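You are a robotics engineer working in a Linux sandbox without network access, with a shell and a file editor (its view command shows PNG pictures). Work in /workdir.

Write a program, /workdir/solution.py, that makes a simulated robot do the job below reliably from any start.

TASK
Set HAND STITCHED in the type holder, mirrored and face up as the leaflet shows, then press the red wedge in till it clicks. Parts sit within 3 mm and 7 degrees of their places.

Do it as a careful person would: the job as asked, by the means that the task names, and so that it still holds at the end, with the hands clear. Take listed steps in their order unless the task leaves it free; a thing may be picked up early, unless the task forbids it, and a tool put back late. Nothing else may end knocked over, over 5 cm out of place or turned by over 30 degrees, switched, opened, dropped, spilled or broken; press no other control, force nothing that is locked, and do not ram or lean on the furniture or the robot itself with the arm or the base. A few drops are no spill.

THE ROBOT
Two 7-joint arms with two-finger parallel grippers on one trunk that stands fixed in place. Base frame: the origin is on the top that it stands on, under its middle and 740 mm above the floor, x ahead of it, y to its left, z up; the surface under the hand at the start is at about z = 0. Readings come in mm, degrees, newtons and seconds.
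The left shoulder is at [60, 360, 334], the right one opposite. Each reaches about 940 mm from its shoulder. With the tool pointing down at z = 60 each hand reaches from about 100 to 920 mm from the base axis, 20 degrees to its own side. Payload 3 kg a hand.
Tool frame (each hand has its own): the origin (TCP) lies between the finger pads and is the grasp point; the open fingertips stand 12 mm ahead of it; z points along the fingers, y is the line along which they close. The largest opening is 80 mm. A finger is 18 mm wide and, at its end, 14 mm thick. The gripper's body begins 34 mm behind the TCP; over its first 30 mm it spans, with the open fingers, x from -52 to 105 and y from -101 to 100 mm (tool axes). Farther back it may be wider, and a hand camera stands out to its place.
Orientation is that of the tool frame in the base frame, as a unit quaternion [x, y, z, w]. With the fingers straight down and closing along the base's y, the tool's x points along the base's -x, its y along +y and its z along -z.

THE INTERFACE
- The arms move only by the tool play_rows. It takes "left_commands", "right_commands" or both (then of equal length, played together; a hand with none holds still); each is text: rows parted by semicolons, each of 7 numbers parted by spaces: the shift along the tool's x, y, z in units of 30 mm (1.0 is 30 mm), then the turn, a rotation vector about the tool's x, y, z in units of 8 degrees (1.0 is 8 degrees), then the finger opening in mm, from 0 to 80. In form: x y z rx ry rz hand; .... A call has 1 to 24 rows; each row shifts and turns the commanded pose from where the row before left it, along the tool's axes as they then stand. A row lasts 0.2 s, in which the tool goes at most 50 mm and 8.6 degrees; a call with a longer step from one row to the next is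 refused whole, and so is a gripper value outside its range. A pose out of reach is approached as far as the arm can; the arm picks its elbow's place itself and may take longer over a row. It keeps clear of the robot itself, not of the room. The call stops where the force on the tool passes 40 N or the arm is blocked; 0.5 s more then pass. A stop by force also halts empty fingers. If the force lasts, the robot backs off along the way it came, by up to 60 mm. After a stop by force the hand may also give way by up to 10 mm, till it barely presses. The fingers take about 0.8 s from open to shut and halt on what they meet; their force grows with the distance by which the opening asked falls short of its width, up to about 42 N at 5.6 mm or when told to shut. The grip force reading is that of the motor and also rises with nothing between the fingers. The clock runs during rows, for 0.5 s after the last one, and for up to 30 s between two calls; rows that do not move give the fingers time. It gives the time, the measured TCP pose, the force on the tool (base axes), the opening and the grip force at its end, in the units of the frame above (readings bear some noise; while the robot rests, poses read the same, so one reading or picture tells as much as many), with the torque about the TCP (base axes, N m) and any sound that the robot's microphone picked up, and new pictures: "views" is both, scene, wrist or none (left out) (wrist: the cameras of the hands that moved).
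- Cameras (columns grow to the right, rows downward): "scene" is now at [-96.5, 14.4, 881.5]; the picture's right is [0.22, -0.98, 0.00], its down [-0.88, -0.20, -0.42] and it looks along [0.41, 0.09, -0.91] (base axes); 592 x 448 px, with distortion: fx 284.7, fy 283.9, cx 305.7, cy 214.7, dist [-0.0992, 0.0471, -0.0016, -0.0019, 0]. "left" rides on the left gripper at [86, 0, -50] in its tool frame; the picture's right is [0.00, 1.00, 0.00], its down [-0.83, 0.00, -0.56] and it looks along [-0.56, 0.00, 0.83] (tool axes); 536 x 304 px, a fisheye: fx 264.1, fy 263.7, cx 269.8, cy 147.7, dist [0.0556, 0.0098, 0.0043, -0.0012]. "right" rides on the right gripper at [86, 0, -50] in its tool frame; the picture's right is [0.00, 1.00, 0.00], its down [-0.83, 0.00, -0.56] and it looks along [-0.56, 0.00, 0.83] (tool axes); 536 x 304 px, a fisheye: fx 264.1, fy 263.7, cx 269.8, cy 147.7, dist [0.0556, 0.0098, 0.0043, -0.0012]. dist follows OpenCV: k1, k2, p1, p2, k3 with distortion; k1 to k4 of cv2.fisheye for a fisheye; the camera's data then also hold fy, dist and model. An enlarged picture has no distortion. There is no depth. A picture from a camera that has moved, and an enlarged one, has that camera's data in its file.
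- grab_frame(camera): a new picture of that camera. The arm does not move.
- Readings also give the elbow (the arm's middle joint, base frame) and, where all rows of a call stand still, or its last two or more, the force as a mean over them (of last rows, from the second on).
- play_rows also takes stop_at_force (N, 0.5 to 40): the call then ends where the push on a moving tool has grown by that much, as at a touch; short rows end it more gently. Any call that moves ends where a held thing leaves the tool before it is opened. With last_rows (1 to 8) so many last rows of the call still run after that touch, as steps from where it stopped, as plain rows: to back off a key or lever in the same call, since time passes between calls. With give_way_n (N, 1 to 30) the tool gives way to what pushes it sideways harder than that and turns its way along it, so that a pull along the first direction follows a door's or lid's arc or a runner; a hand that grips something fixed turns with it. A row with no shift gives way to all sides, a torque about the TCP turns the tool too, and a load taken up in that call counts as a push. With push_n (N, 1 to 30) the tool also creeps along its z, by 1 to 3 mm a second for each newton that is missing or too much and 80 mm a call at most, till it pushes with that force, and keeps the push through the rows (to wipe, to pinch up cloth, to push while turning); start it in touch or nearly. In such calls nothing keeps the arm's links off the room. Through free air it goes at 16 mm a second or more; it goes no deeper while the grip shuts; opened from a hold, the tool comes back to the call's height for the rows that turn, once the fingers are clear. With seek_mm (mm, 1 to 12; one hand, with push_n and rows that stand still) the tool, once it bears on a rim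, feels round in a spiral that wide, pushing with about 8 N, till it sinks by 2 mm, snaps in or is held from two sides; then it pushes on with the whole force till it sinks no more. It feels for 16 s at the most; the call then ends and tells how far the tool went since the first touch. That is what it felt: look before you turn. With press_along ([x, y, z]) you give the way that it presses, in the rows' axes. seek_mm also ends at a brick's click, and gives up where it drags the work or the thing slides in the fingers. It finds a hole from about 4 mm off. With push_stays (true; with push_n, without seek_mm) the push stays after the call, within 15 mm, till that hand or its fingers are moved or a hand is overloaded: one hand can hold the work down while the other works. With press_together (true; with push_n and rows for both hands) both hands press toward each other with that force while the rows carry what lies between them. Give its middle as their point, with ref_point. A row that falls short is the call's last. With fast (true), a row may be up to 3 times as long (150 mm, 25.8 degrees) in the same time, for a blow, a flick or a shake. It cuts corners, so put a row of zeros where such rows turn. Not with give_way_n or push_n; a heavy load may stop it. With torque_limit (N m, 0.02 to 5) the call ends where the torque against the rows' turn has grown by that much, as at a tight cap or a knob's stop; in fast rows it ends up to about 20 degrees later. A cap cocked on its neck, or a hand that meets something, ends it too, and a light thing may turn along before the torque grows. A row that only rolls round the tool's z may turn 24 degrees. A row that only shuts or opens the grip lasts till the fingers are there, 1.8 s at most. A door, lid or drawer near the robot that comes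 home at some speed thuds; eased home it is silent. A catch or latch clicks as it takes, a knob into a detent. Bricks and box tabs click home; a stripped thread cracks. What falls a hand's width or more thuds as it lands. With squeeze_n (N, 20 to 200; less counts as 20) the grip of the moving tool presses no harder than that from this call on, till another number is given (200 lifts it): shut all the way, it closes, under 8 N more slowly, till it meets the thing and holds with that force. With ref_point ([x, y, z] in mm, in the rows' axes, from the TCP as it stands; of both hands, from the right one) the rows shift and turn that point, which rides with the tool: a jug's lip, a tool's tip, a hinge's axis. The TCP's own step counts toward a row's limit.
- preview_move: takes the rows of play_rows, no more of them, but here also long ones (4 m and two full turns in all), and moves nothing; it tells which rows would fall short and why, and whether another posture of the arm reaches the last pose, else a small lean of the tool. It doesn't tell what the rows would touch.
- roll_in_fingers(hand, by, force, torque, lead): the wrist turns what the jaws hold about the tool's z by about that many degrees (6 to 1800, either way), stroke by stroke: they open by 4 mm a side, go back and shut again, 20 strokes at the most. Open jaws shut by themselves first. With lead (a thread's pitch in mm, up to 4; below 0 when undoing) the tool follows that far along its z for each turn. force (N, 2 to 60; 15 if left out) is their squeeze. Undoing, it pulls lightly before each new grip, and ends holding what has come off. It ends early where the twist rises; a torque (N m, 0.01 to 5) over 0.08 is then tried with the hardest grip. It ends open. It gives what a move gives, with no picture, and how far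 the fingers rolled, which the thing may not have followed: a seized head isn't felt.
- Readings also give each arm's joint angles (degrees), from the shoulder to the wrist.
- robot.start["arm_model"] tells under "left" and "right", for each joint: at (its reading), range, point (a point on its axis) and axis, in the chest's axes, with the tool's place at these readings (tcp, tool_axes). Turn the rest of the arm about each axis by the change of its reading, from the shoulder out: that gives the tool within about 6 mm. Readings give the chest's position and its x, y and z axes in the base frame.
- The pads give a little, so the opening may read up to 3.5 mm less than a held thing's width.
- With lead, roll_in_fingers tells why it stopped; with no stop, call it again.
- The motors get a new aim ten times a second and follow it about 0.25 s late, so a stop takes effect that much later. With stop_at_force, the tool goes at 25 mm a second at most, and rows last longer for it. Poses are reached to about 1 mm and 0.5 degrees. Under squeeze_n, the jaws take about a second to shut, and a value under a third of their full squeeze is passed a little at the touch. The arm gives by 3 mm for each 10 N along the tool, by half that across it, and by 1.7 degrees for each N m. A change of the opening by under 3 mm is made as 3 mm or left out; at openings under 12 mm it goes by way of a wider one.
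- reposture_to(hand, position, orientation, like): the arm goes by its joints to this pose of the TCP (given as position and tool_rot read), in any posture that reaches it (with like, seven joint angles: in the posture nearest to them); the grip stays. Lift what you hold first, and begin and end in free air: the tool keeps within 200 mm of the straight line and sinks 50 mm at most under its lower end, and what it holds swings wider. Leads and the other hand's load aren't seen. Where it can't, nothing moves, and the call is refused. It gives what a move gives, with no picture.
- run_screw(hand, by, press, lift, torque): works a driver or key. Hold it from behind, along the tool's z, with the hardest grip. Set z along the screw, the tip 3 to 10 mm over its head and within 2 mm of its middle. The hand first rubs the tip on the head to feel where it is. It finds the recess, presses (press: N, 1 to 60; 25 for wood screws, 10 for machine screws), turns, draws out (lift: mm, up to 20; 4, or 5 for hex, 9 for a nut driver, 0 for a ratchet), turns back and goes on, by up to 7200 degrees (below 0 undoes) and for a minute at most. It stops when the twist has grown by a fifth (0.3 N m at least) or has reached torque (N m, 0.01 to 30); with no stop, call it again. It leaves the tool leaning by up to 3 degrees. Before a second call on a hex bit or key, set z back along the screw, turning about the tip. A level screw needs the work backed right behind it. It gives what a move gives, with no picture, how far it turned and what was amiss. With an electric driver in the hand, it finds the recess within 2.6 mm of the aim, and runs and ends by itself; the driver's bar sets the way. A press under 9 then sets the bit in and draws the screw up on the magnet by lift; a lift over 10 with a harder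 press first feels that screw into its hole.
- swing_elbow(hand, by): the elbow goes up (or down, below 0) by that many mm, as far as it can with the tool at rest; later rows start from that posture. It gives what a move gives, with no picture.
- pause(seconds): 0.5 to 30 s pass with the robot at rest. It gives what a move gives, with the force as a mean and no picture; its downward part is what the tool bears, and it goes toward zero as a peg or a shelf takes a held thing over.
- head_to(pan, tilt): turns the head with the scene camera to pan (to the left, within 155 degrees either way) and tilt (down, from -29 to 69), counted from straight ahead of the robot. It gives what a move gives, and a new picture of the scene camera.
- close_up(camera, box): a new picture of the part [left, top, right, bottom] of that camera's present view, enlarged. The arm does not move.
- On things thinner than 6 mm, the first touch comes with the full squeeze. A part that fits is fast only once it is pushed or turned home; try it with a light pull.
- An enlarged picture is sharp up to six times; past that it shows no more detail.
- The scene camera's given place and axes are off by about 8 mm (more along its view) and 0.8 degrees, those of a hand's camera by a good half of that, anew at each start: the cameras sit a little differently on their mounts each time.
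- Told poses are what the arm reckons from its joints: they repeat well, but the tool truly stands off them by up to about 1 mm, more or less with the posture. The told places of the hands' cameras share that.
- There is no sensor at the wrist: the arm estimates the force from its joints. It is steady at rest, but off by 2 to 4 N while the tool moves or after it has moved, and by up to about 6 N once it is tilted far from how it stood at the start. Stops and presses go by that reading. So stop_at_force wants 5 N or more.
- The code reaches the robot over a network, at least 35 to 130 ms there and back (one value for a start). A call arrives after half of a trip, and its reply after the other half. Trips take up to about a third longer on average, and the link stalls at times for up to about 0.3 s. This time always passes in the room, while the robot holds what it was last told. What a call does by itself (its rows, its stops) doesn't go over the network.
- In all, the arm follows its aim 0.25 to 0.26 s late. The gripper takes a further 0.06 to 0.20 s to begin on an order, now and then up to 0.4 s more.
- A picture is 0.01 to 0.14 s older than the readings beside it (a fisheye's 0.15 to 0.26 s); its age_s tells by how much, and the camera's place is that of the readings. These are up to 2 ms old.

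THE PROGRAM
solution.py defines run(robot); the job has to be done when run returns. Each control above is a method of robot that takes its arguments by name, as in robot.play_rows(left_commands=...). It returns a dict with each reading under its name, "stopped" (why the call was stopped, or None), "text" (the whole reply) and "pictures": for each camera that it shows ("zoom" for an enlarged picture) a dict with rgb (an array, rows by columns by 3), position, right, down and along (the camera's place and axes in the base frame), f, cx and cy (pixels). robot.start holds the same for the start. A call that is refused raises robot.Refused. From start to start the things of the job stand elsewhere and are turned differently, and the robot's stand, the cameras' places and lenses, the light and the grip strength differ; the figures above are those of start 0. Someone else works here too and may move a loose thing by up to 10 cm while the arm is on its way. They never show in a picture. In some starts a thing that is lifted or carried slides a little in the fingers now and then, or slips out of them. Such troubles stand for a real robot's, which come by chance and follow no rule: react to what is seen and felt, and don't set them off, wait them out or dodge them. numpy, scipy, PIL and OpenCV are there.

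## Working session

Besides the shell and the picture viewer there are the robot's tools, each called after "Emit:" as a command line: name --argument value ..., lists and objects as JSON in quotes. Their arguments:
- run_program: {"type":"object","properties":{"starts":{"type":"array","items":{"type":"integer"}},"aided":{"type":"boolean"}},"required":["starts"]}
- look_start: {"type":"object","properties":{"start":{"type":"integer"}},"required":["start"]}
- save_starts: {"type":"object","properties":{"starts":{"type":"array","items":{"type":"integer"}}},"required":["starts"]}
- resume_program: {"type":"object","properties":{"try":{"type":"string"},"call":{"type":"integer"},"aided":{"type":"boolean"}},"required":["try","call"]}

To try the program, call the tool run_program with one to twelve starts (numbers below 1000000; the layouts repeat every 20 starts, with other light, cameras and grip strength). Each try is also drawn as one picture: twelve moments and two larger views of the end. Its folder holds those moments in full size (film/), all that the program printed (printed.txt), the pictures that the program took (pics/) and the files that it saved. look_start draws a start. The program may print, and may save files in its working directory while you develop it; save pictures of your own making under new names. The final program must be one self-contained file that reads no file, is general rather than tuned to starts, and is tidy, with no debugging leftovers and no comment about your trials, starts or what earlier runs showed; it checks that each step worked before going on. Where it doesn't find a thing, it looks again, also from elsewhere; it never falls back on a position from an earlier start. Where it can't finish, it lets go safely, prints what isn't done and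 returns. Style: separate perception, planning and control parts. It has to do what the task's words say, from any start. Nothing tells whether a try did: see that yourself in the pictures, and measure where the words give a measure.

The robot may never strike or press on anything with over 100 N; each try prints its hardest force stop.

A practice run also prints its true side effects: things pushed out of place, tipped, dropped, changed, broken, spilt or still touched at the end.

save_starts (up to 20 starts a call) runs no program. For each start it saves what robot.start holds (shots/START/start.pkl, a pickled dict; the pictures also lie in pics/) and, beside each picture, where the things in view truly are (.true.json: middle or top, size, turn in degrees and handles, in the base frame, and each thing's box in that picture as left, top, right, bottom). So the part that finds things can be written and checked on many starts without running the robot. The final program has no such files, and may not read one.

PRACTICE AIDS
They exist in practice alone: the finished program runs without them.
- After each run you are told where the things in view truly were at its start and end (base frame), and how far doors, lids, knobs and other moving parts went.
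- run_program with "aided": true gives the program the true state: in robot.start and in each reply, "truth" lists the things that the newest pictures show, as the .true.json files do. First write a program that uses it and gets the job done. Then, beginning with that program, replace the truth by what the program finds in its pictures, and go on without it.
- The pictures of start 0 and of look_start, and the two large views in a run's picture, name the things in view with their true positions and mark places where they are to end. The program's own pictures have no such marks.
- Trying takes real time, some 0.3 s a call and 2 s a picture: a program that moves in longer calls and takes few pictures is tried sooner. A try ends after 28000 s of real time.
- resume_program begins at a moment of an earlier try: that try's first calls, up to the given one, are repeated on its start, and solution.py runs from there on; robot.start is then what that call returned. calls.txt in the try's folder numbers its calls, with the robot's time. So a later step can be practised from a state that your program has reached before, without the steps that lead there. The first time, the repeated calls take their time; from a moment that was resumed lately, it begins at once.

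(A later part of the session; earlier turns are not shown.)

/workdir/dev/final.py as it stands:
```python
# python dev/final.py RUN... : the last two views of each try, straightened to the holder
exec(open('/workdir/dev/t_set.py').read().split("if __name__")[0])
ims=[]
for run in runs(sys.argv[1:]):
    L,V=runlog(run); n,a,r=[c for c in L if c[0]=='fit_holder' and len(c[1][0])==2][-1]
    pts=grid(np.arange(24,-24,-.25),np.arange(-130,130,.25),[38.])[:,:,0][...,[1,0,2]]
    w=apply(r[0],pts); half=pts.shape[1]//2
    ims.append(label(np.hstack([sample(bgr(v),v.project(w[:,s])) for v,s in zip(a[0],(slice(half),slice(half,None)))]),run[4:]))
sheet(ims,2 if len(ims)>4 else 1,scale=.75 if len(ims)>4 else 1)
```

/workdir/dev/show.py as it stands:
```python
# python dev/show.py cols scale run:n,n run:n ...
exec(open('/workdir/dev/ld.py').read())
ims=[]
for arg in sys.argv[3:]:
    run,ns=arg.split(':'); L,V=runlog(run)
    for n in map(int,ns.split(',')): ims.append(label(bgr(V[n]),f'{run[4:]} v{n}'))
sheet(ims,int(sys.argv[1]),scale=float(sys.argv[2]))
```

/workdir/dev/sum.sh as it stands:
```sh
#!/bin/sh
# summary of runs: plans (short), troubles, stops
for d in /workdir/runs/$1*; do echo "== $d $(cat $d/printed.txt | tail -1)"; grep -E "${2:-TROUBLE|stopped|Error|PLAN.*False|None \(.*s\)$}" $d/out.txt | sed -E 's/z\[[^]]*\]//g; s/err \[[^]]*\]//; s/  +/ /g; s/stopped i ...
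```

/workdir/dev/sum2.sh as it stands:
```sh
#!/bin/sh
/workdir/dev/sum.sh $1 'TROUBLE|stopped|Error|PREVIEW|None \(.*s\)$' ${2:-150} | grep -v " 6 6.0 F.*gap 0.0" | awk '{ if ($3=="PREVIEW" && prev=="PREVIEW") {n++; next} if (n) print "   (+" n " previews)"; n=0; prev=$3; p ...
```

Emit:
run_program --starts '[230,231,232,233,234,235,236,237,238,239]' --aided false

```text
start 230: the program ran to its end; ended at 601 s after 397 calls; force stops 0; side effects: none; picture: runs/032_start230/film.png
truly, at the start (base frame, mm): type holder middle [310.0, 42.0, 13.0], turned -177.0 degrees; spacer block middle [286.0, -239.0, 15.0], turned -167.0 degrees; letter d type middle [244.0, 360.0, 17.0], turned -89.0 degrees; letter e type middle [310.0, -277.0, 17.0], turned -115.0 degrees; letter h type middle [245.0, -255.0, 17.0], turned 92.0 degrees; letter c type middle [331.0, -194.0, 17.0], turned -159.0 degrees; letter t type middle [295.0, -155.0, 17.0], turned -95.0 degrees; letter i type middle [345.0, -155.0, 17.0], turned -96.0 degrees; letter t type middle [244.0, 310.0, 17.0], turned -91.0 degrees; letter s type middle [245.0, -155.0, 17.0], turned -88.0 degrees; spacer block middle [294.0, 360.0, 15.0], turned -85.0 degrees; letter d type middle [343.0, 259.0, 17.0], turned -87.0 degrees; letter n type middle [243.0, 260.0, 17.0], turned 92.0 degrees; letter a type middle [293.0, 260.0, 17.0], turned -85.0 degrees; letter h type middle [344.0, 359.0, 17.0], turned -85.0 degrees; spacer block middle [344.0, 309.0, 15.0], turned -2.0 degrees
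truly, at the end (base frame, mm): type holder middle [310.0, 42.0, 13.0], turned -177.0 degrees; spacer block middle [227.0, 37.0, 26.0], turned -177.0 degrees; letter d type middle [281.0, 40.0, 28.0], turned -177.0 degrees; letter e type middle [385.0, 46.0, 28.0], turned -177.0 degrees; letter h type middle [371.0, 45.0, 28.0], turned -177.0 degrees; letter c type middle [357.0, 45.0, 28.0], turned -177.0 degrees; letter t type middle [343.0, 44.0, 28.0], turned -177.0 degrees; letter i type middle [332.0, 43.0, 28.0], turned -177.0 degrees; letter t type middle [320.0, 43.0, 28.0], turned -177.0 degrees; letter s type middle [306.0, 42.0, 28.0], turned -177.0 degrees; spacer block middle [294.0, 41.0, 26.0], turned -177.0 degrees; letter d type middle [399.0, 47.0, 28.0], turned -177.0 degrees; letter n type middle [268.0, 39.0, 28.0], turned -177.0 degrees; letter a type middle [254.0, 39.0, 28.0], turned -177.0 degrees; letter h type middle [240.0, 38.0, 28.0], turned -177.0 degrees; spacer block middle [412.0, 48.0, 26.0], turned 3.0 degrees
The line is set and the wedge has clicked in.

start 231: the program ran to its end; ended at 672 s after 448 calls; force stops 0; side effects: none; picture: runs/032_start231/film.png
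truly, at the start (base frame, mm): type holder middle [295.0, 97.0, 13.0], turned 153.0 degrees; letter d type middle [254.0, 370.0, 17.0], turned -93.0 degrees; letter e type middle [345.0, -255.0, 17.0], turned -90.0 degrees; letter h type middle [245.0, -255.0, 17.0], turned 92.0 degrees; letter t type middle [329.0, -222.0, 17.0], turned 169.0 degrees; letter t type middle [250.0, 320.0, 17.0], turned -95.0 degrees; letter s type middle [260.0, -150.0, 17.0], turned 8.0 degrees; spacer block middle [304.0, 366.0, 15.0], turned -89.0 degrees; letter d type middle [346.0, 262.0, 17.0], turned -91.0 degrees; letter n type middle [246.0, 270.0, 17.0], turned 88.0 degrees; letter a type middle [296.0, 266.0, 17.0], turned -89.0 degrees; letter h type middle [354.0, 362.0, 17.0], turned -89.0 degrees; spacer block middle [350.0, 312.0, 15.0], turned -6.0 degrees; locking wedge middle [245.0, -205.0, 19.0], turned 84.0 degrees; type leaflet middle [583.0, -62.0, 133.0], turned -90.0 degrees; letter p type middle [300.0, 316.0, 17.0], turned -99.0 degrees
truly, at the end (base frame, mm): type holder middle [295.0, 97.0, 13.0], turned 153.0 degrees; spacer block middle [221.0, 134.0, 26.0], turned -26.0 degrees; letter d type middle [270.0, 110.0, 28.0], turned 154.0 degrees; letter e type middle [362.0, 63.0, 28.0], turned 153.0 degrees; letter h type middle [232.0, 129.0, 28.0], turned 154.0 degrees; letter c type middle [338.0, 76.0, 28.0], turned 153.0 degrees; letter t type middle [325.0, 82.0, 28.0], turned 153.0 degrees; letter i type middle [315.0, 87.0, 28.0], turned -27.0 degrees; letter t type middle [304.0, 92.0, 28.0], turned 153.0 degrees; letter s type middle [292.0, 99.0, 28.0], turned 153.0 degrees; spacer block middle [281.0, 104.0, 26.0], turned 153.0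 degrees; letter d type middle [375.0, 57.0, 28.0], turned 153.0 degrees; letter n type middle [257.0, 116.0, 28.0], turned 154.0 degrees; letter a type middle [245.0, 123.0, 28.0], turned 154.0 degrees; letter h type middle [350.0, 70.0, 28.0], turned -27.0 degrees; spacer block middle [386.0, 52.0, 26.0], turned -27.0 degrees
The line is set and the wedge has clicked in.

start 232: the program ran to its end; ended at 568 s after 380 calls; force stops 0; side effects: none; picture: runs/032_start232/film.png
truly, at the start (base frame, mm): type holder middle [321.0, -13.0, 13.0], turned -15.0 degrees; spacer block middle [325.0, -175.0, 15.0], turned -13.0 degrees; letter d type middle [247.0, 350.0, 17.0], turned -86.0 degrees; letter e type middle [331.0, -265.0, 17.0], turned 43.0 degrees; letter h type middle [299.0, -278.0, 17.0], turned -6.0 degrees; letter c type middle [363.0, -217.0, 17.0], turned 96.0 degrees; letter t type middle [278.0, -159.0, 17.0], turned 114.0 degrees; letter i type middle [358.0, -168.0, 17.0], turned 87.0 degrees; letter t type middle [249.0, 300.0, 17.0], turned -88.0 degrees; letter s type middle [263.0, -258.0, 17.0], turned -89.0 degrees; spacer block middle [297.0, 352.0, 15.0], turned -82.0 degrees; letter d type middle [351.0, 255.0, 17.0], turned -84.0 degrees; letter n type middle [251.0, 250.0, 17.0], turned 95.0 degrees; letter a type middle [301.0, 252.0, 17.0], turned -81.0 degrees; letter h type middle [347.0, 355.0, 17.0], turned -82.0 degrees; spacer block middle [349.0, 305.0, 15.0], turned 1.0 degrees
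truly, at the end (base frame, mm): type holder middle [321.0, -13.0, 13.0], turned -14.0 degrees; spacer block middle [337.0, -17.0, 26.0], turned -14.0 degrees; letter d type middle [349.0, -20.0, 28.0], turned -14.0 degrees; letter e type middle [248.0, 6.0, 28.0], turned -14.0 degrees; letter h type middle [262.0, 2.0, 28.0], turned -14.0 degrees; letter c type middle [275.0, -1.0, 28.0], turned -14.0 degrees; letter t type middle [289.0, -5.0, 28.0], turned -14.0 degrees; letter i type middle [300.0, -7.0, 28.0], turned 166.0 degrees; letter t type middle [311.0, -11.0, 28.0], turned -14.0 degrees; letter s type middle [325.0, -14.0, 28.0], turned -14.0 degrees; spacer block middle [402.0, -34.0, 26.0], turned -15.0 degrees; letter d type middle [235.0, 9.0, 28.0], turned -14.0 degrees; letter n type middle [363.0, -23.0, 28.0], turned 166.0 degrees; letter a type middle [376.0, -27.0, 28.0], turned -15.0 degrees; letter h type middle [390.0, -31.0, 28.0], turned -15.0 degrees; spacer block middle [223.0, 12.0, 26.0], turned -14.0 degrees
The line is set and the wedge has clicked in.

start 233: the program ran to its end; ended at 607 s after 397 calls; force stops 0; side effects: none; picture: runs/032_start233/film.png
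truly, at the start (base frame, mm): type holder middle [312.0, 76.0, 13.0], turned 53.0 degrees; spacer block middle [308.0, -272.0, 15.0], turned 151.0 degrees; letter d type middle [238.0, 361.0, 17.0], turned -87.0 degrees; letter e type middle [345.0, -255.0, 17.0], turned -90.0 degrees; letter h type middle [245.0, -255.0, 17.0], turned 92.0 degrees; letter c type middle [345.0, -205.0, 17.0], turned -86.0 degrees; letter t type middle [295.0, -155.0, 17.0], turned -95.0 degrees; letter i type middle [345.0, -155.0, 17.0], turned -96.0 degrees; letter t type middle [239.0, 311.0, 17.0], turned -89.0 degrees; letter s type middle [253.0, -173.0, 17.0], turned -62.0 degrees; spacer block middle [288.0, 362.0, 15.0], turned -83.0 degrees; letter d type middle [341.0, 263.0, 17.0], turned -85.0 degrees; letter n type middle [241.0, 261.0, 17.0], turned 94.0 degrees; letter a type middle [291.0, 262.0, 17.0], turned -83.0 degrees; letter h type middle [338.0, 363.0, 17.0], turned -83.0 degrees; spacer block middle [339.0, 313.0, 15.0], turned 0.0 degrees
truly, at the end (base frame, mm): type holder middle [312.0, 76.0, 13.0], turned 53.0 degrees; spacer block middle [362.0, 142.0, 26.0], turned 53.0 degrees; letter d type middle [329.0, 99.0, 28.0], turned 53.0 degrees; letter e type middle [267.0, 16.0, 28.0], turned 53.0 degrees; letter h type middle [275.0, 27.0, 28.0], turned 53.0 degrees; letter c type middle [283.0, 38.0, 28.0], turned 53.0 degrees; letter t type middle [292.0, 49.0, 28.0], turned 53.0 degrees; letter i type middle [299.0, 58.0, 28.0], turned -127.0 degrees; letter t type middle [306.0, 68.0, 28.0], turned 53.0 degrees; letter s type middle [314.0, 79.0, 28.0], turned 53.0 degrees; spacer block middle [322.0, 89.0, 26.0], turned 53.0 degrees;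 letter d type middle [259.0, 4.0, 28.0], turned 53.0 degrees; letter n type middle [337.0, 110.0, 28.0], turned 53.0 degrees; letter a type middle [346.0, 121.0, 28.0], turned 53.0 degrees; letter h type middle [354.0, 133.0, 28.0], turned -127.0 degrees; spacer block middle [251.0, -6.0, 26.0], turned -127.0 degrees
The line is set and the wedge has clicked in.

start 234: the program ran to its end; ended at 500 s after 362 calls; force stops 0; side effects: none; picture: runs/032_start234/film.png
truly, at the start (base frame, mm): type holder middle [300.0, 44.0, 13.0], turned -44.0 degrees; letter d type middle [272.0, 367.0, 17.0], turned -97.0 degrees; letter t type middle [295.0, -155.0, 17.0], turned -95.0 degrees; letter i type middle [345.0, -155.0, 17.0], turned -96.0 degrees; letter t type middle [265.0, 318.0, 17.0], turned -99.0 degrees; spacer block middle [322.0, 360.0, 15.0], turned -93.0 degrees; letter d type middle [357.0, 253.0, 17.0], turned -95.0 degrees; letter n type middle [258.0, 268.0, 17.0], turned 84.0 degrees; letter a type middle [307.0, 261.0, 17.0], turned -93.0 degrees; letter h type middle [371.0, 352.0, 17.0], turned -93.0 degrees; spacer block middle [364.0, 303.0, 15.0], turned -10.0 degrees; type leaflet middle [583.0, 129.0, 133.0], turned -95.0 degrees; letter p type middle [315.0, 310.0, 17.0], turned -103.0 degrees; first type case middle [315.0, 310.0, 5.0], turned -98.0 degrees; second type case middle [295.0, -205.0, 5.0], turned -90.0 degrees
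truly, at the end (base frame, mm): type holder middle [300.0, 44.0, 13.0], turned -44.0 degrees; spacer block middle [360.0, -14.0, 26.0], turned -44.0 degrees; letter d type middle [321.0, 24.0, 28.0], turned -44.0 degrees; letter e type middle [246.0, 96.0, 28.0], turned -44.0 degrees; letter h type middle [351.0, -5.0, 28.0], turned 136.0 degrees; letter c type middle [266.0, 76.0, 28.0], turned -44.0 degrees; letter t type middle [293.0, 51.0, 28.0], turned -44.0 degrees; letter i type middle [284.0, 59.0, 28.0], turned -44.0 degrees; letter t type middle [276.0, 67.0, 28.0], turned -44.0 degrees; letter s type middle [303.0, 41.0, 28.0], turned -44.0 degrees; spacer block middle [312.0, 33.0, 26.0], turned -44.0 degrees; letter d type middle [235.0, 105.0, 28.0], turned -44.0 degrees; letter n type middle [331.0, 14.0, 28.0], turned 136.0 degrees; letter a type middle [341.0, 4.0, 28.0], turned -44.0 degrees; letter h type middle [256.0, 86.0, 28.0], turned -44.0 degrees; spacer block middle [227.0, 114.0, 26.0], turned -44.0 degrees
The line is set and the wedge has clicked in.

start 235: the program ran to its end; ended at 698 s after 455 calls; force stops 0; side effects: none; picture: runs/032_start235/film.png
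truly, at the start (base frame, mm): type holder middle [336.0, 145.0, 13.0], turned 30.0 degrees; spacer block middle [296.0, -213.0, 15.0], turned -87.0 degrees; letter d type middle [257.0, 411.0, 17.0], turned -88.0 degrees; letter e type middle [346.0, -212.0, 17.0], turned -90.0 degrees; letter h type middle [246.0, -213.0, 17.0], turned 92.0 degrees; letter c type middle [346.0, -162.0, 17.0], turned -85.0 degrees; letter t type middle [295.0, -113.0, 17.0], turned -95.0 degrees; letter i type middle [358.0, -116.0, 17.0], turned 7.0 degrees; letter t type middle [257.0, 361.0, 17.0], turned -90.0 degrees; letter s type middle [245.0, -113.0, 17.0], turned -87.0 degrees; spacer block middle [307.0, 411.0, 15.0], turned -84.0 degrees; letter d type middle [357.0, 311.0, 17.0], turned -86.0 degrees; letter n type middle [257.0, 311.0, 17.0], turned 93.0 degrees; letter a type middle [307.0, 311.0, 17.0], turned -84.0 degrees; letter h type middle [357.0, 411.0, 17.0], turned -84.0 degrees; spacer block middle [357.0, 361.0, 15.0], turned -1.0 degrees
truly, at the end (base frame, mm): type holder middle [336.0, 145.0, 13.0], turned 30.0 degrees; spacer block middle [349.0, 153.0, 26.0], turned -150.0 degrees; letter d type middle [360.0, 160.0, 28.0], turned 30.0 degrees; letter e type middle [270.0, 107.0, 28.0], turned 30.0 degrees; letter h type middle [282.0, 114.0, 28.0], turned 30.0 degrees; letter c type middle [295.0, 121.0, 28.0], turned 30.0 degrees; letter t type middle [307.0, 128.0, 28.0], turned 30.0 degrees; letter i type middle [317.0, 134.0, 28.0], turned 30.0 degrees; letter t type middle [326.0, 140.0, 28.0], turned 30.0 degrees; letter s type middle [339.0, 147.0, 28.0], turned 30.0 degrees; spacer block middle [407.0, 187.0, 26.0], turned -149.0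 degrees; letter d type middle [258.0, 100.0, 28.0], turned 30.0 degrees; letter n type middle [372.0, 167.0, 28.0], turned 30.0 degrees; letter a type middle [384.0, 174.0, 28.0], turned 30.0 degrees; letter h type middle [396.0, 181.0, 28.0], turned -150.0 degrees; spacer block middle [248.0, 94.0, 26.0], turned -150.0 degrees
The line is set and the wedge has clicked in.

start 236: the program ran to its end; ended at 767 s after 529 calls; force stops 0; side effects: none; picture: runs/032_start236/film.png
truly, at the start (base frame, mm): type holder middle [247.0, 179.0, 13.0], turned -40.0 degrees; spacer block middle [287.0, -168.0, 15.0], turned -93.0 degrees; letter d type middle [261.0, 470.0, 17.0], turned -95.0 degrees; letter e type middle [350.0, -170.0, 17.0], turned 42.0 degrees; letter h type middle [253.0, -164.0, 17.0], turned -57.0 degrees; letter c type middle [342.0, -123.0, 17.0], turned -91.0 degrees; letter t type middle [284.0, -70.0, 17.0], turned -115.0 degrees; letter i type middle [338.0, -82.0, 17.0], turned 146.0 degrees; letter t type middle [255.0, 420.0, 17.0], turned -97.0 degrees; letter s type middle [248.0, -63.0, 17.0], turned -94.0 degrees; spacer block middle [310.0, 464.0, 15.0], turned -91.0 degrees; letter d type middle [348.0, 359.0, 17.0], turned -93.0 degrees; letter n type middle [249.0, 371.0, 17.0], turned 86.0 degrees; letter a type middle [298.0, 365.0, 17.0], turned -91.0 degrees; letter h type middle [360.0, 458.0, 17.0], turned -91.0 degrees; spacer block middle [354.0, 408.0, 15.0], turned -8.0 degrees
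truly, at the end (base frame, mm): type holder middle [247.0, 179.0, 13.0], turned -40.0 degrees; spacer block middle [259.0, 168.0, 26.0], turned -40.0 degrees; letter d type middle [269.0, 160.0, 28.0], turned -40.0 degrees; letter e type middle [189.0, 227.0, 28.0], turned -40.0 degrees; letter h type middle [200.0, 218.0, 28.0], turned -40.0 degrees; letter c type middle [211.0, 209.0, 28.0], turned -40.0 degrees; letter t type middle [222.0, 200.0, 28.0], turned -40.0 degrees; letter i type middle [230.0, 193.0, 28.0], turned 140.0 degrees; letter t type middle [239.0, 185.0, 28.0], turned -40.0 degrees; letter s type middle [250.0, 176.0, 28.0], turned -40.0 degrees; spacer block middle [311.0, 125.0, 26.0], turned -40.0 degrees; letter d type middle [179.0, 236.0, 28.0], turned -40.0 degrees; letter n type middle [280.0, 152.0, 28.0], turned 140.0 degrees; letter a type middle [290.0, 143.0, 28.0], turned -40.0 degrees; letter h type middle [301.0, 133.0, 28.0], turned -40.0 degrees; spacer block middle [169.0, 244.0, 26.0], turned -40.0 degrees
The line is set and the wedge has clicked in.

start 237: the program ran to its end; ended at 847 s after 555 calls; force stops 0; side effects: none; picture: runs/032_start237/film.png
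truly, at the start (base frame, mm): type holder middle [290.0, 108.0, 13.0], turned -32.0 degrees; spacer block middle [281.0, -242.0, 15.0], turned 14.0 degrees; letter d type middle [228.0, 359.0, 17.0], turned -85.0 degrees; letter e type middle [325.0, -269.0, 17.0], turned 18.0 degrees; letter h type middle [342.0, -236.0, 17.0], turned 136.0 degrees; letter c type middle [364.0, -204.0, 17.0], turned 36.0 degrees; letter t type middle [315.0, -173.0, 17.0], turned 70.0 degrees; letter i type middle [349.0, -164.0, 17.0], turned -104.0 degrees; letter t type middle [231.0, 309.0, 17.0], turned -87.0 degrees; letter s type middle [249.0, -274.0, 17.0], turned -25.0 degrees; spacer block middle [277.0, 362.0, 15.0], turned -81.0 degrees; letter d type middle [333.0, 265.0, 17.0], turned -83.0 degrees; letter n type middle [234.0, 259.0, 17.0], turned 96.0 degrees; letter a type middle [284.0, 262.0, 17.0], turned -81.0 degrees; letter h type middle [327.0, 365.0, 17.0], turned -81.0 degrees; spacer block middle [330.0, 315.0, 15.0], turned 2.0 degrees
truly, at the end (base frame, mm): type holder middle [290.0, 108.0, 13.0], turned -32.0 degrees; spacer block middle [303.0, 100.0, 26.0], turned 148.0 degrees; letter d type middle [314.0, 93.0, 28.0], turned -32.0 degrees; letter e type middle [226.0, 148.0, 28.0], turned -32.0 degrees; letter h type middle [349.0, 71.0, 28.0], turned 148.0 degrees; letter c type middle [249.0, 133.0, 28.0], turned -32.0 degrees; letter t type middle [281.0, 114.0, 28.0], turned -32.0 degrees; letter i type middle [271.0, 120.0, 28.0], turned 148.0 degrees; letter t type middle [261.0, 126.0, 28.0], turned -32.0 degrees; letter s type middle [293.0, 106.0, 28.0], turned -32.0 degrees; spacer block middle [203.0, 162.0, 26.0], turned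 -32.0 degrees; letter d type middle [214.0, 156.0, 28.0], turned -32.0 degrees; letter n type middle [326.0, 86.0, 28.0], turned 148.0 degrees; letter a type middle [337.0, 78.0, 28.0], turned -32.0 degrees; letter h type middle [238.0, 141.0, 28.0], turned -32.0 degrees; spacer block middle [360.0, 64.0, 26.0], turned -32.0 degrees
The line is set and the wedge has clicked in.

start 238: the program ran to its end; ended at 699 s after 481 calls; force stops 0; side effects: none; picture: runs/032_start238/film.png
truly, at the start (base frame, mm): type holder middle [348.0, -80.0, 13.0], turned -133.0 degrees; spacer block middle [322.0, -376.0, 15.0], turned 169.0 degrees; letter d type middle [250.0, 239.0, 17.0], turned -100.0 degrees; letter e type middle [248.0, -341.0, 17.0], turned 11.0 degrees; letter h type middle [249.0, -375.0, 17.0], turned -95.0 degrees; letter c type middle [345.0, -305.0, 17.0], turned -86.0 degrees; letter t type middle [295.0, -255.0, 17.0], turned -95.0 degrees; letter i type middle [345.0, -255.0, 17.0], turned -96.0 degrees; letter t type middle [239.0, 190.0, 17.0], turned -103.0 degrees; letter s type middle [245.0, -255.0, 17.0], turned -88.0 degrees; spacer block middle [298.0, 229.0, 15.0], turned -96.0 degrees; letter d type middle [326.0, 121.0, 17.0], turned -98.0 degrees; letter n type middle [229.0, 142.0, 17.0], turned 81.0 degrees; letter a type middle [277.0, 131.0, 17.0], turned -96.0 degrees; letter h type middle [347.0, 218.0, 17.0], turned -96.0 degrees; spacer block middle [337.0, 169.0, 15.0], turned -13.0 degrees
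truly, at the end (base frame, mm): type holder middle [348.0, -80.0, 13.0], turned -133.0 degrees; spacer block middle [337.0, -92.0, 26.0], turned -133.0 degrees; letter d type middle [329.0, -101.0, 28.0], turned -133.0 degrees; letter e type middle [399.0, -24.0, 28.0], turned -133.0 degrees; letter h type middle [390.0, -35.0, 28.0], turned -133.0 degrees; letter c type middle [380.0, -45.0, 28.0], turned -133.0 degrees; letter t type middle [371.0, -55.0, 28.0], turned -133.0 degrees; letter i type middle [363.0, -64.0, 28.0], turned -133.0 degrees; letter t type middle [355.0, -72.0, 28.0], turned -133.0 degrees; letter s type middle [346.0, -83.0, 28.0], turned -133.0 degrees; spacer block middle [417.0, -5.0, 26.0], turned -133.0 degrees; letter d type middle [409.0, -14.0, 28.0], turned -133.0 degrees; letter n type middle [319.0, -111.0, 28.0], turned 47.0 degrees; letter a type middle [310.0, -121.0, 28.0], turned -133.0 degrees; letter h type middle [300.0, -132.0, 28.0], turned 47.0 degrees; spacer block middle [292.0, -141.0, 26.0], turned -133.0 degrees
The line is set and the wedge has clicked in.

start 239: the program ran to its end; ended at 876 s after 551 calls; force stops 0; side effects: none; picture: runs/032_start239/film.png
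truly, at the start (base frame, mm): type holder middle [263.0, -63.0, 13.0], turned -166.0 degrees; spacer block middle [293.0, -378.0, 15.0], turned 3.0 degrees; letter d type middle [236.0, 256.0, 17.0], turned -81.0 degrees; letter e type middle [328.0, -340.0, 17.0], turned 1.0 degrees; letter h type middle [245.0, -355.0, 17.0], turned 92.0 degrees; letter c type middle [367.0, -302.0, 17.0], turned -131.0 degrees; letter t type middle [292.0, -273.0, 17.0], turned -153.0 degrees; letter i type middle [329.0, -272.0, 17.0], turned -1.0 degrees; letter t type middle [242.0, 206.0, 17.0], turned -83.0 degrees; letter s type middle [245.0, -255.0, 17.0], turned -88.0 degrees; spacer block middle [286.0, 262.0, 15.0], turned -77.0 degrees; letter d type middle [348.0, 169.0, 17.0], turned -79.0 degrees; letter n type middle [249.0, 156.0, 17.0], turned 100.0 degrees; letter a type middle [298.0, 163.0, 17.0], turned -77.0 degrees; letter h type middle [335.0, 268.0, 17.0], turned -77.0 degrees; spacer block middle [342.0, 219.0, 15.0], turned 6.0 degrees
truly, at the end (base frame, mm): type holder middle [263.0, -63.0, 13.0], turned -166.0 degrees; spacer block middle [362.0, -39.0, 26.0], turned 14.0 degrees; letter d type middle [235.0, -70.0, 28.0], turned -166.0 degrees; letter e type middle [337.0, -46.0, 28.0], turned -166.0 degrees; letter h type middle [195.0, -80.0, 28.0], turned 14.0 degrees; letter c type middle [309.0, -52.0, 28.0], turned -166.0 degrees; letter t type middle [273.0, -61.0, 28.0], turned -166.0 degrees; letter i type middle [284.0, -58.0, 28.0], turned 14.0 degrees; letter t type middle [296.0, -55.0, 28.0], turned -166.0 degrees; letter s type middle [260.0, -64.0, 28.0], turned -166.0 degrees; spacer block middle [248.0, -67.0, 26.0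], turned 14.0 degrees; letter d type middle [350.0, -42.0, 28.0], turned -166.0 degrees; letter n type middle [222.0, -73.0, 28.0], turned -166.0 degrees; letter a type middle [208.0, -76.0, 28.0], turned -166.0 degrees; letter h type middle [323.0, -49.0, 28.0], turned -166.0 degrees; spacer block middle [183.0, -83.0, 26.0], turned 14.0 degrees
The line is set and the wedge has clicked in.
```

```bash
cd /workdir; dev/sum2.sh 032 2>&1 | grep -v "STOP 9" | cut -c1-190 | head -80; python dev/final.py 032
```

```text
== 032_start230 The line is set and the wedge has clicked in.
 90.1 #62 find_again v17 <D [344.1 259.6 15.8] h-86.6 m0.92> => None (0.0s)
 90.1 #62 TROUBLE the type D is not where it was
== 032_start231 The line is set and the wedge has clicked in.
== 032_start232 The line is set and the wedge has clicked in.
== 032_start233 The line is set and the wedge has clicked in.
 300.6 #194 find_again v47 <S [ 253.1 -172.9 15.8] h-62.5 m0.90> => None (0.0s)
 300.6 #194 TROUBLE the type S is not where it was
== 032_start234 The line is set and the wedge has clicked in.
 157.3 #117 find_again v29 <C [ 347.3 -224.2 15.7] h34.2 m0.80> => None (0.0s)
 157.3 #117 TROUBLE the type C is not where it was
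== 032_start235 The line is set and the wedge has clicked in.
== 032_start236 The line is set and the wedge has clicked in.
 441.3 #300 PREVIEW right hand (row 4: the arm is stretched; short by 30.0 mm and 13.0 degrees; no clear posture reaches th
   (+23 previews)
 441.3 #323 TROUBLE the right arm finds no way
 441.3 #324 PREVIEW right hand (row 4: the arm is stretched; short by 25.0 mm and 11.0 degrees; no clear posture reaches th
   (+1 previews)
 640.5 #450 PREVIEW right hand (row 4: the arm is stretched; short by 30.0 mm and 12.0 degrees; another posture of the arm rea
   (+1 previews)
== 032_start237 The line is set and the wedge has clicked in.
 214.7 #150 move right [[390. 160. 21.7] h153.4 l-0.0] 6 6.0 F [ 1.4 -0.2 3. ] gap 13.2 q [ 48 40 9 110 -12 30 -88] STOP 8 (right hand): guard
 417.1 #283 TROUBLE a piece slipped out of the fingers
== 032_start238 The line is set and the wedge has clicked in.
 135.6 #95 TROUBLE a piece slipped out of the fingers
== 032_start239 The line is set and the wedge has clicked in.
```

View /workdir/v.png

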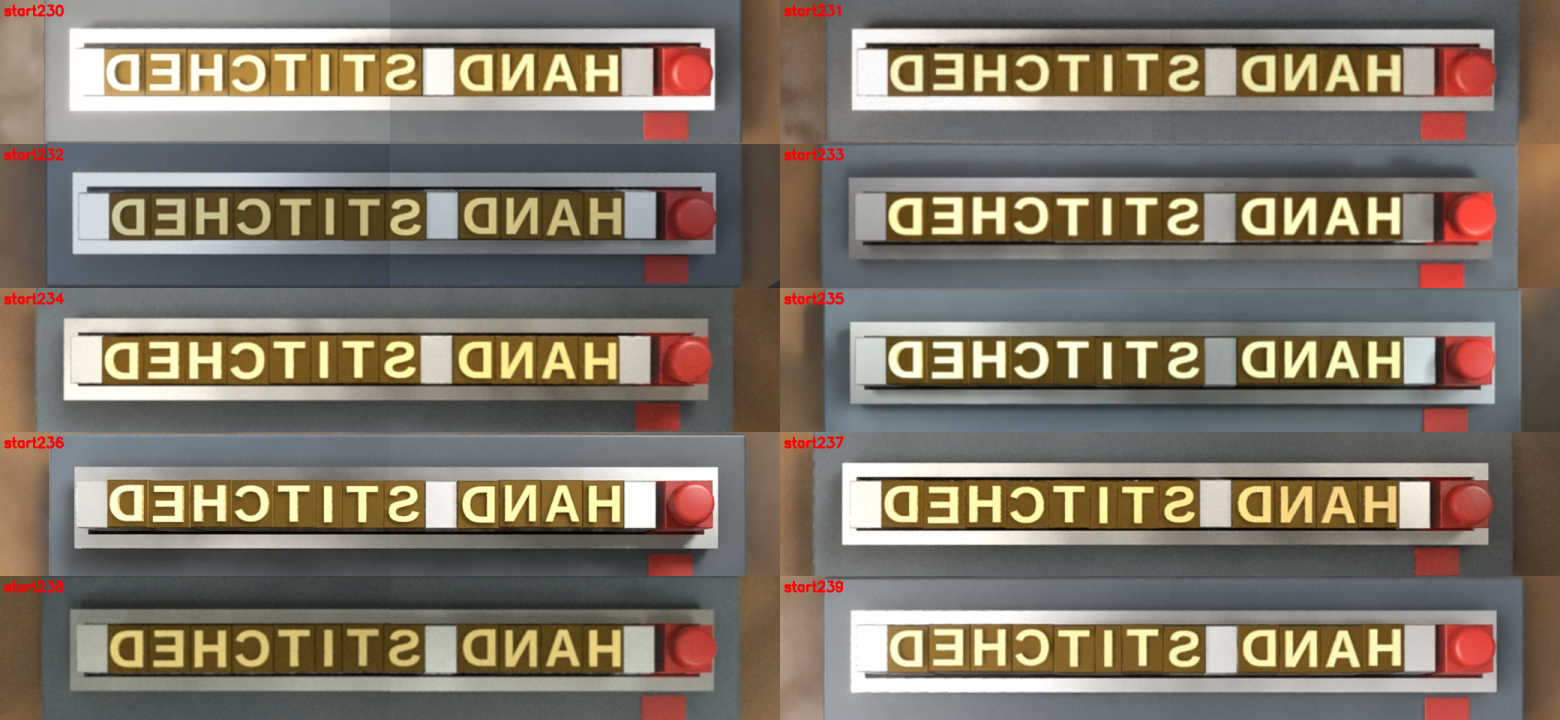

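```bash
cd /workdir && python dev/show.py 3 0.7 032_start230:17 032_start233:47 032_start234:29; ls runs/032_start236 runs/032_start236/film
```

```text
runs/032_start236:
calls.txt
film
film.png
log.pkl
out.txt
pics
printed.txt
solution.py

runs/032_start236/film:
00_0s.png
01_24s.png
02_69s.png
03_95s.png
04_145s.png
05_185s.png
06_259s.png
07_322s.png
08_444s.png
09_550s.png
10_719s.png
11_767s.png
```

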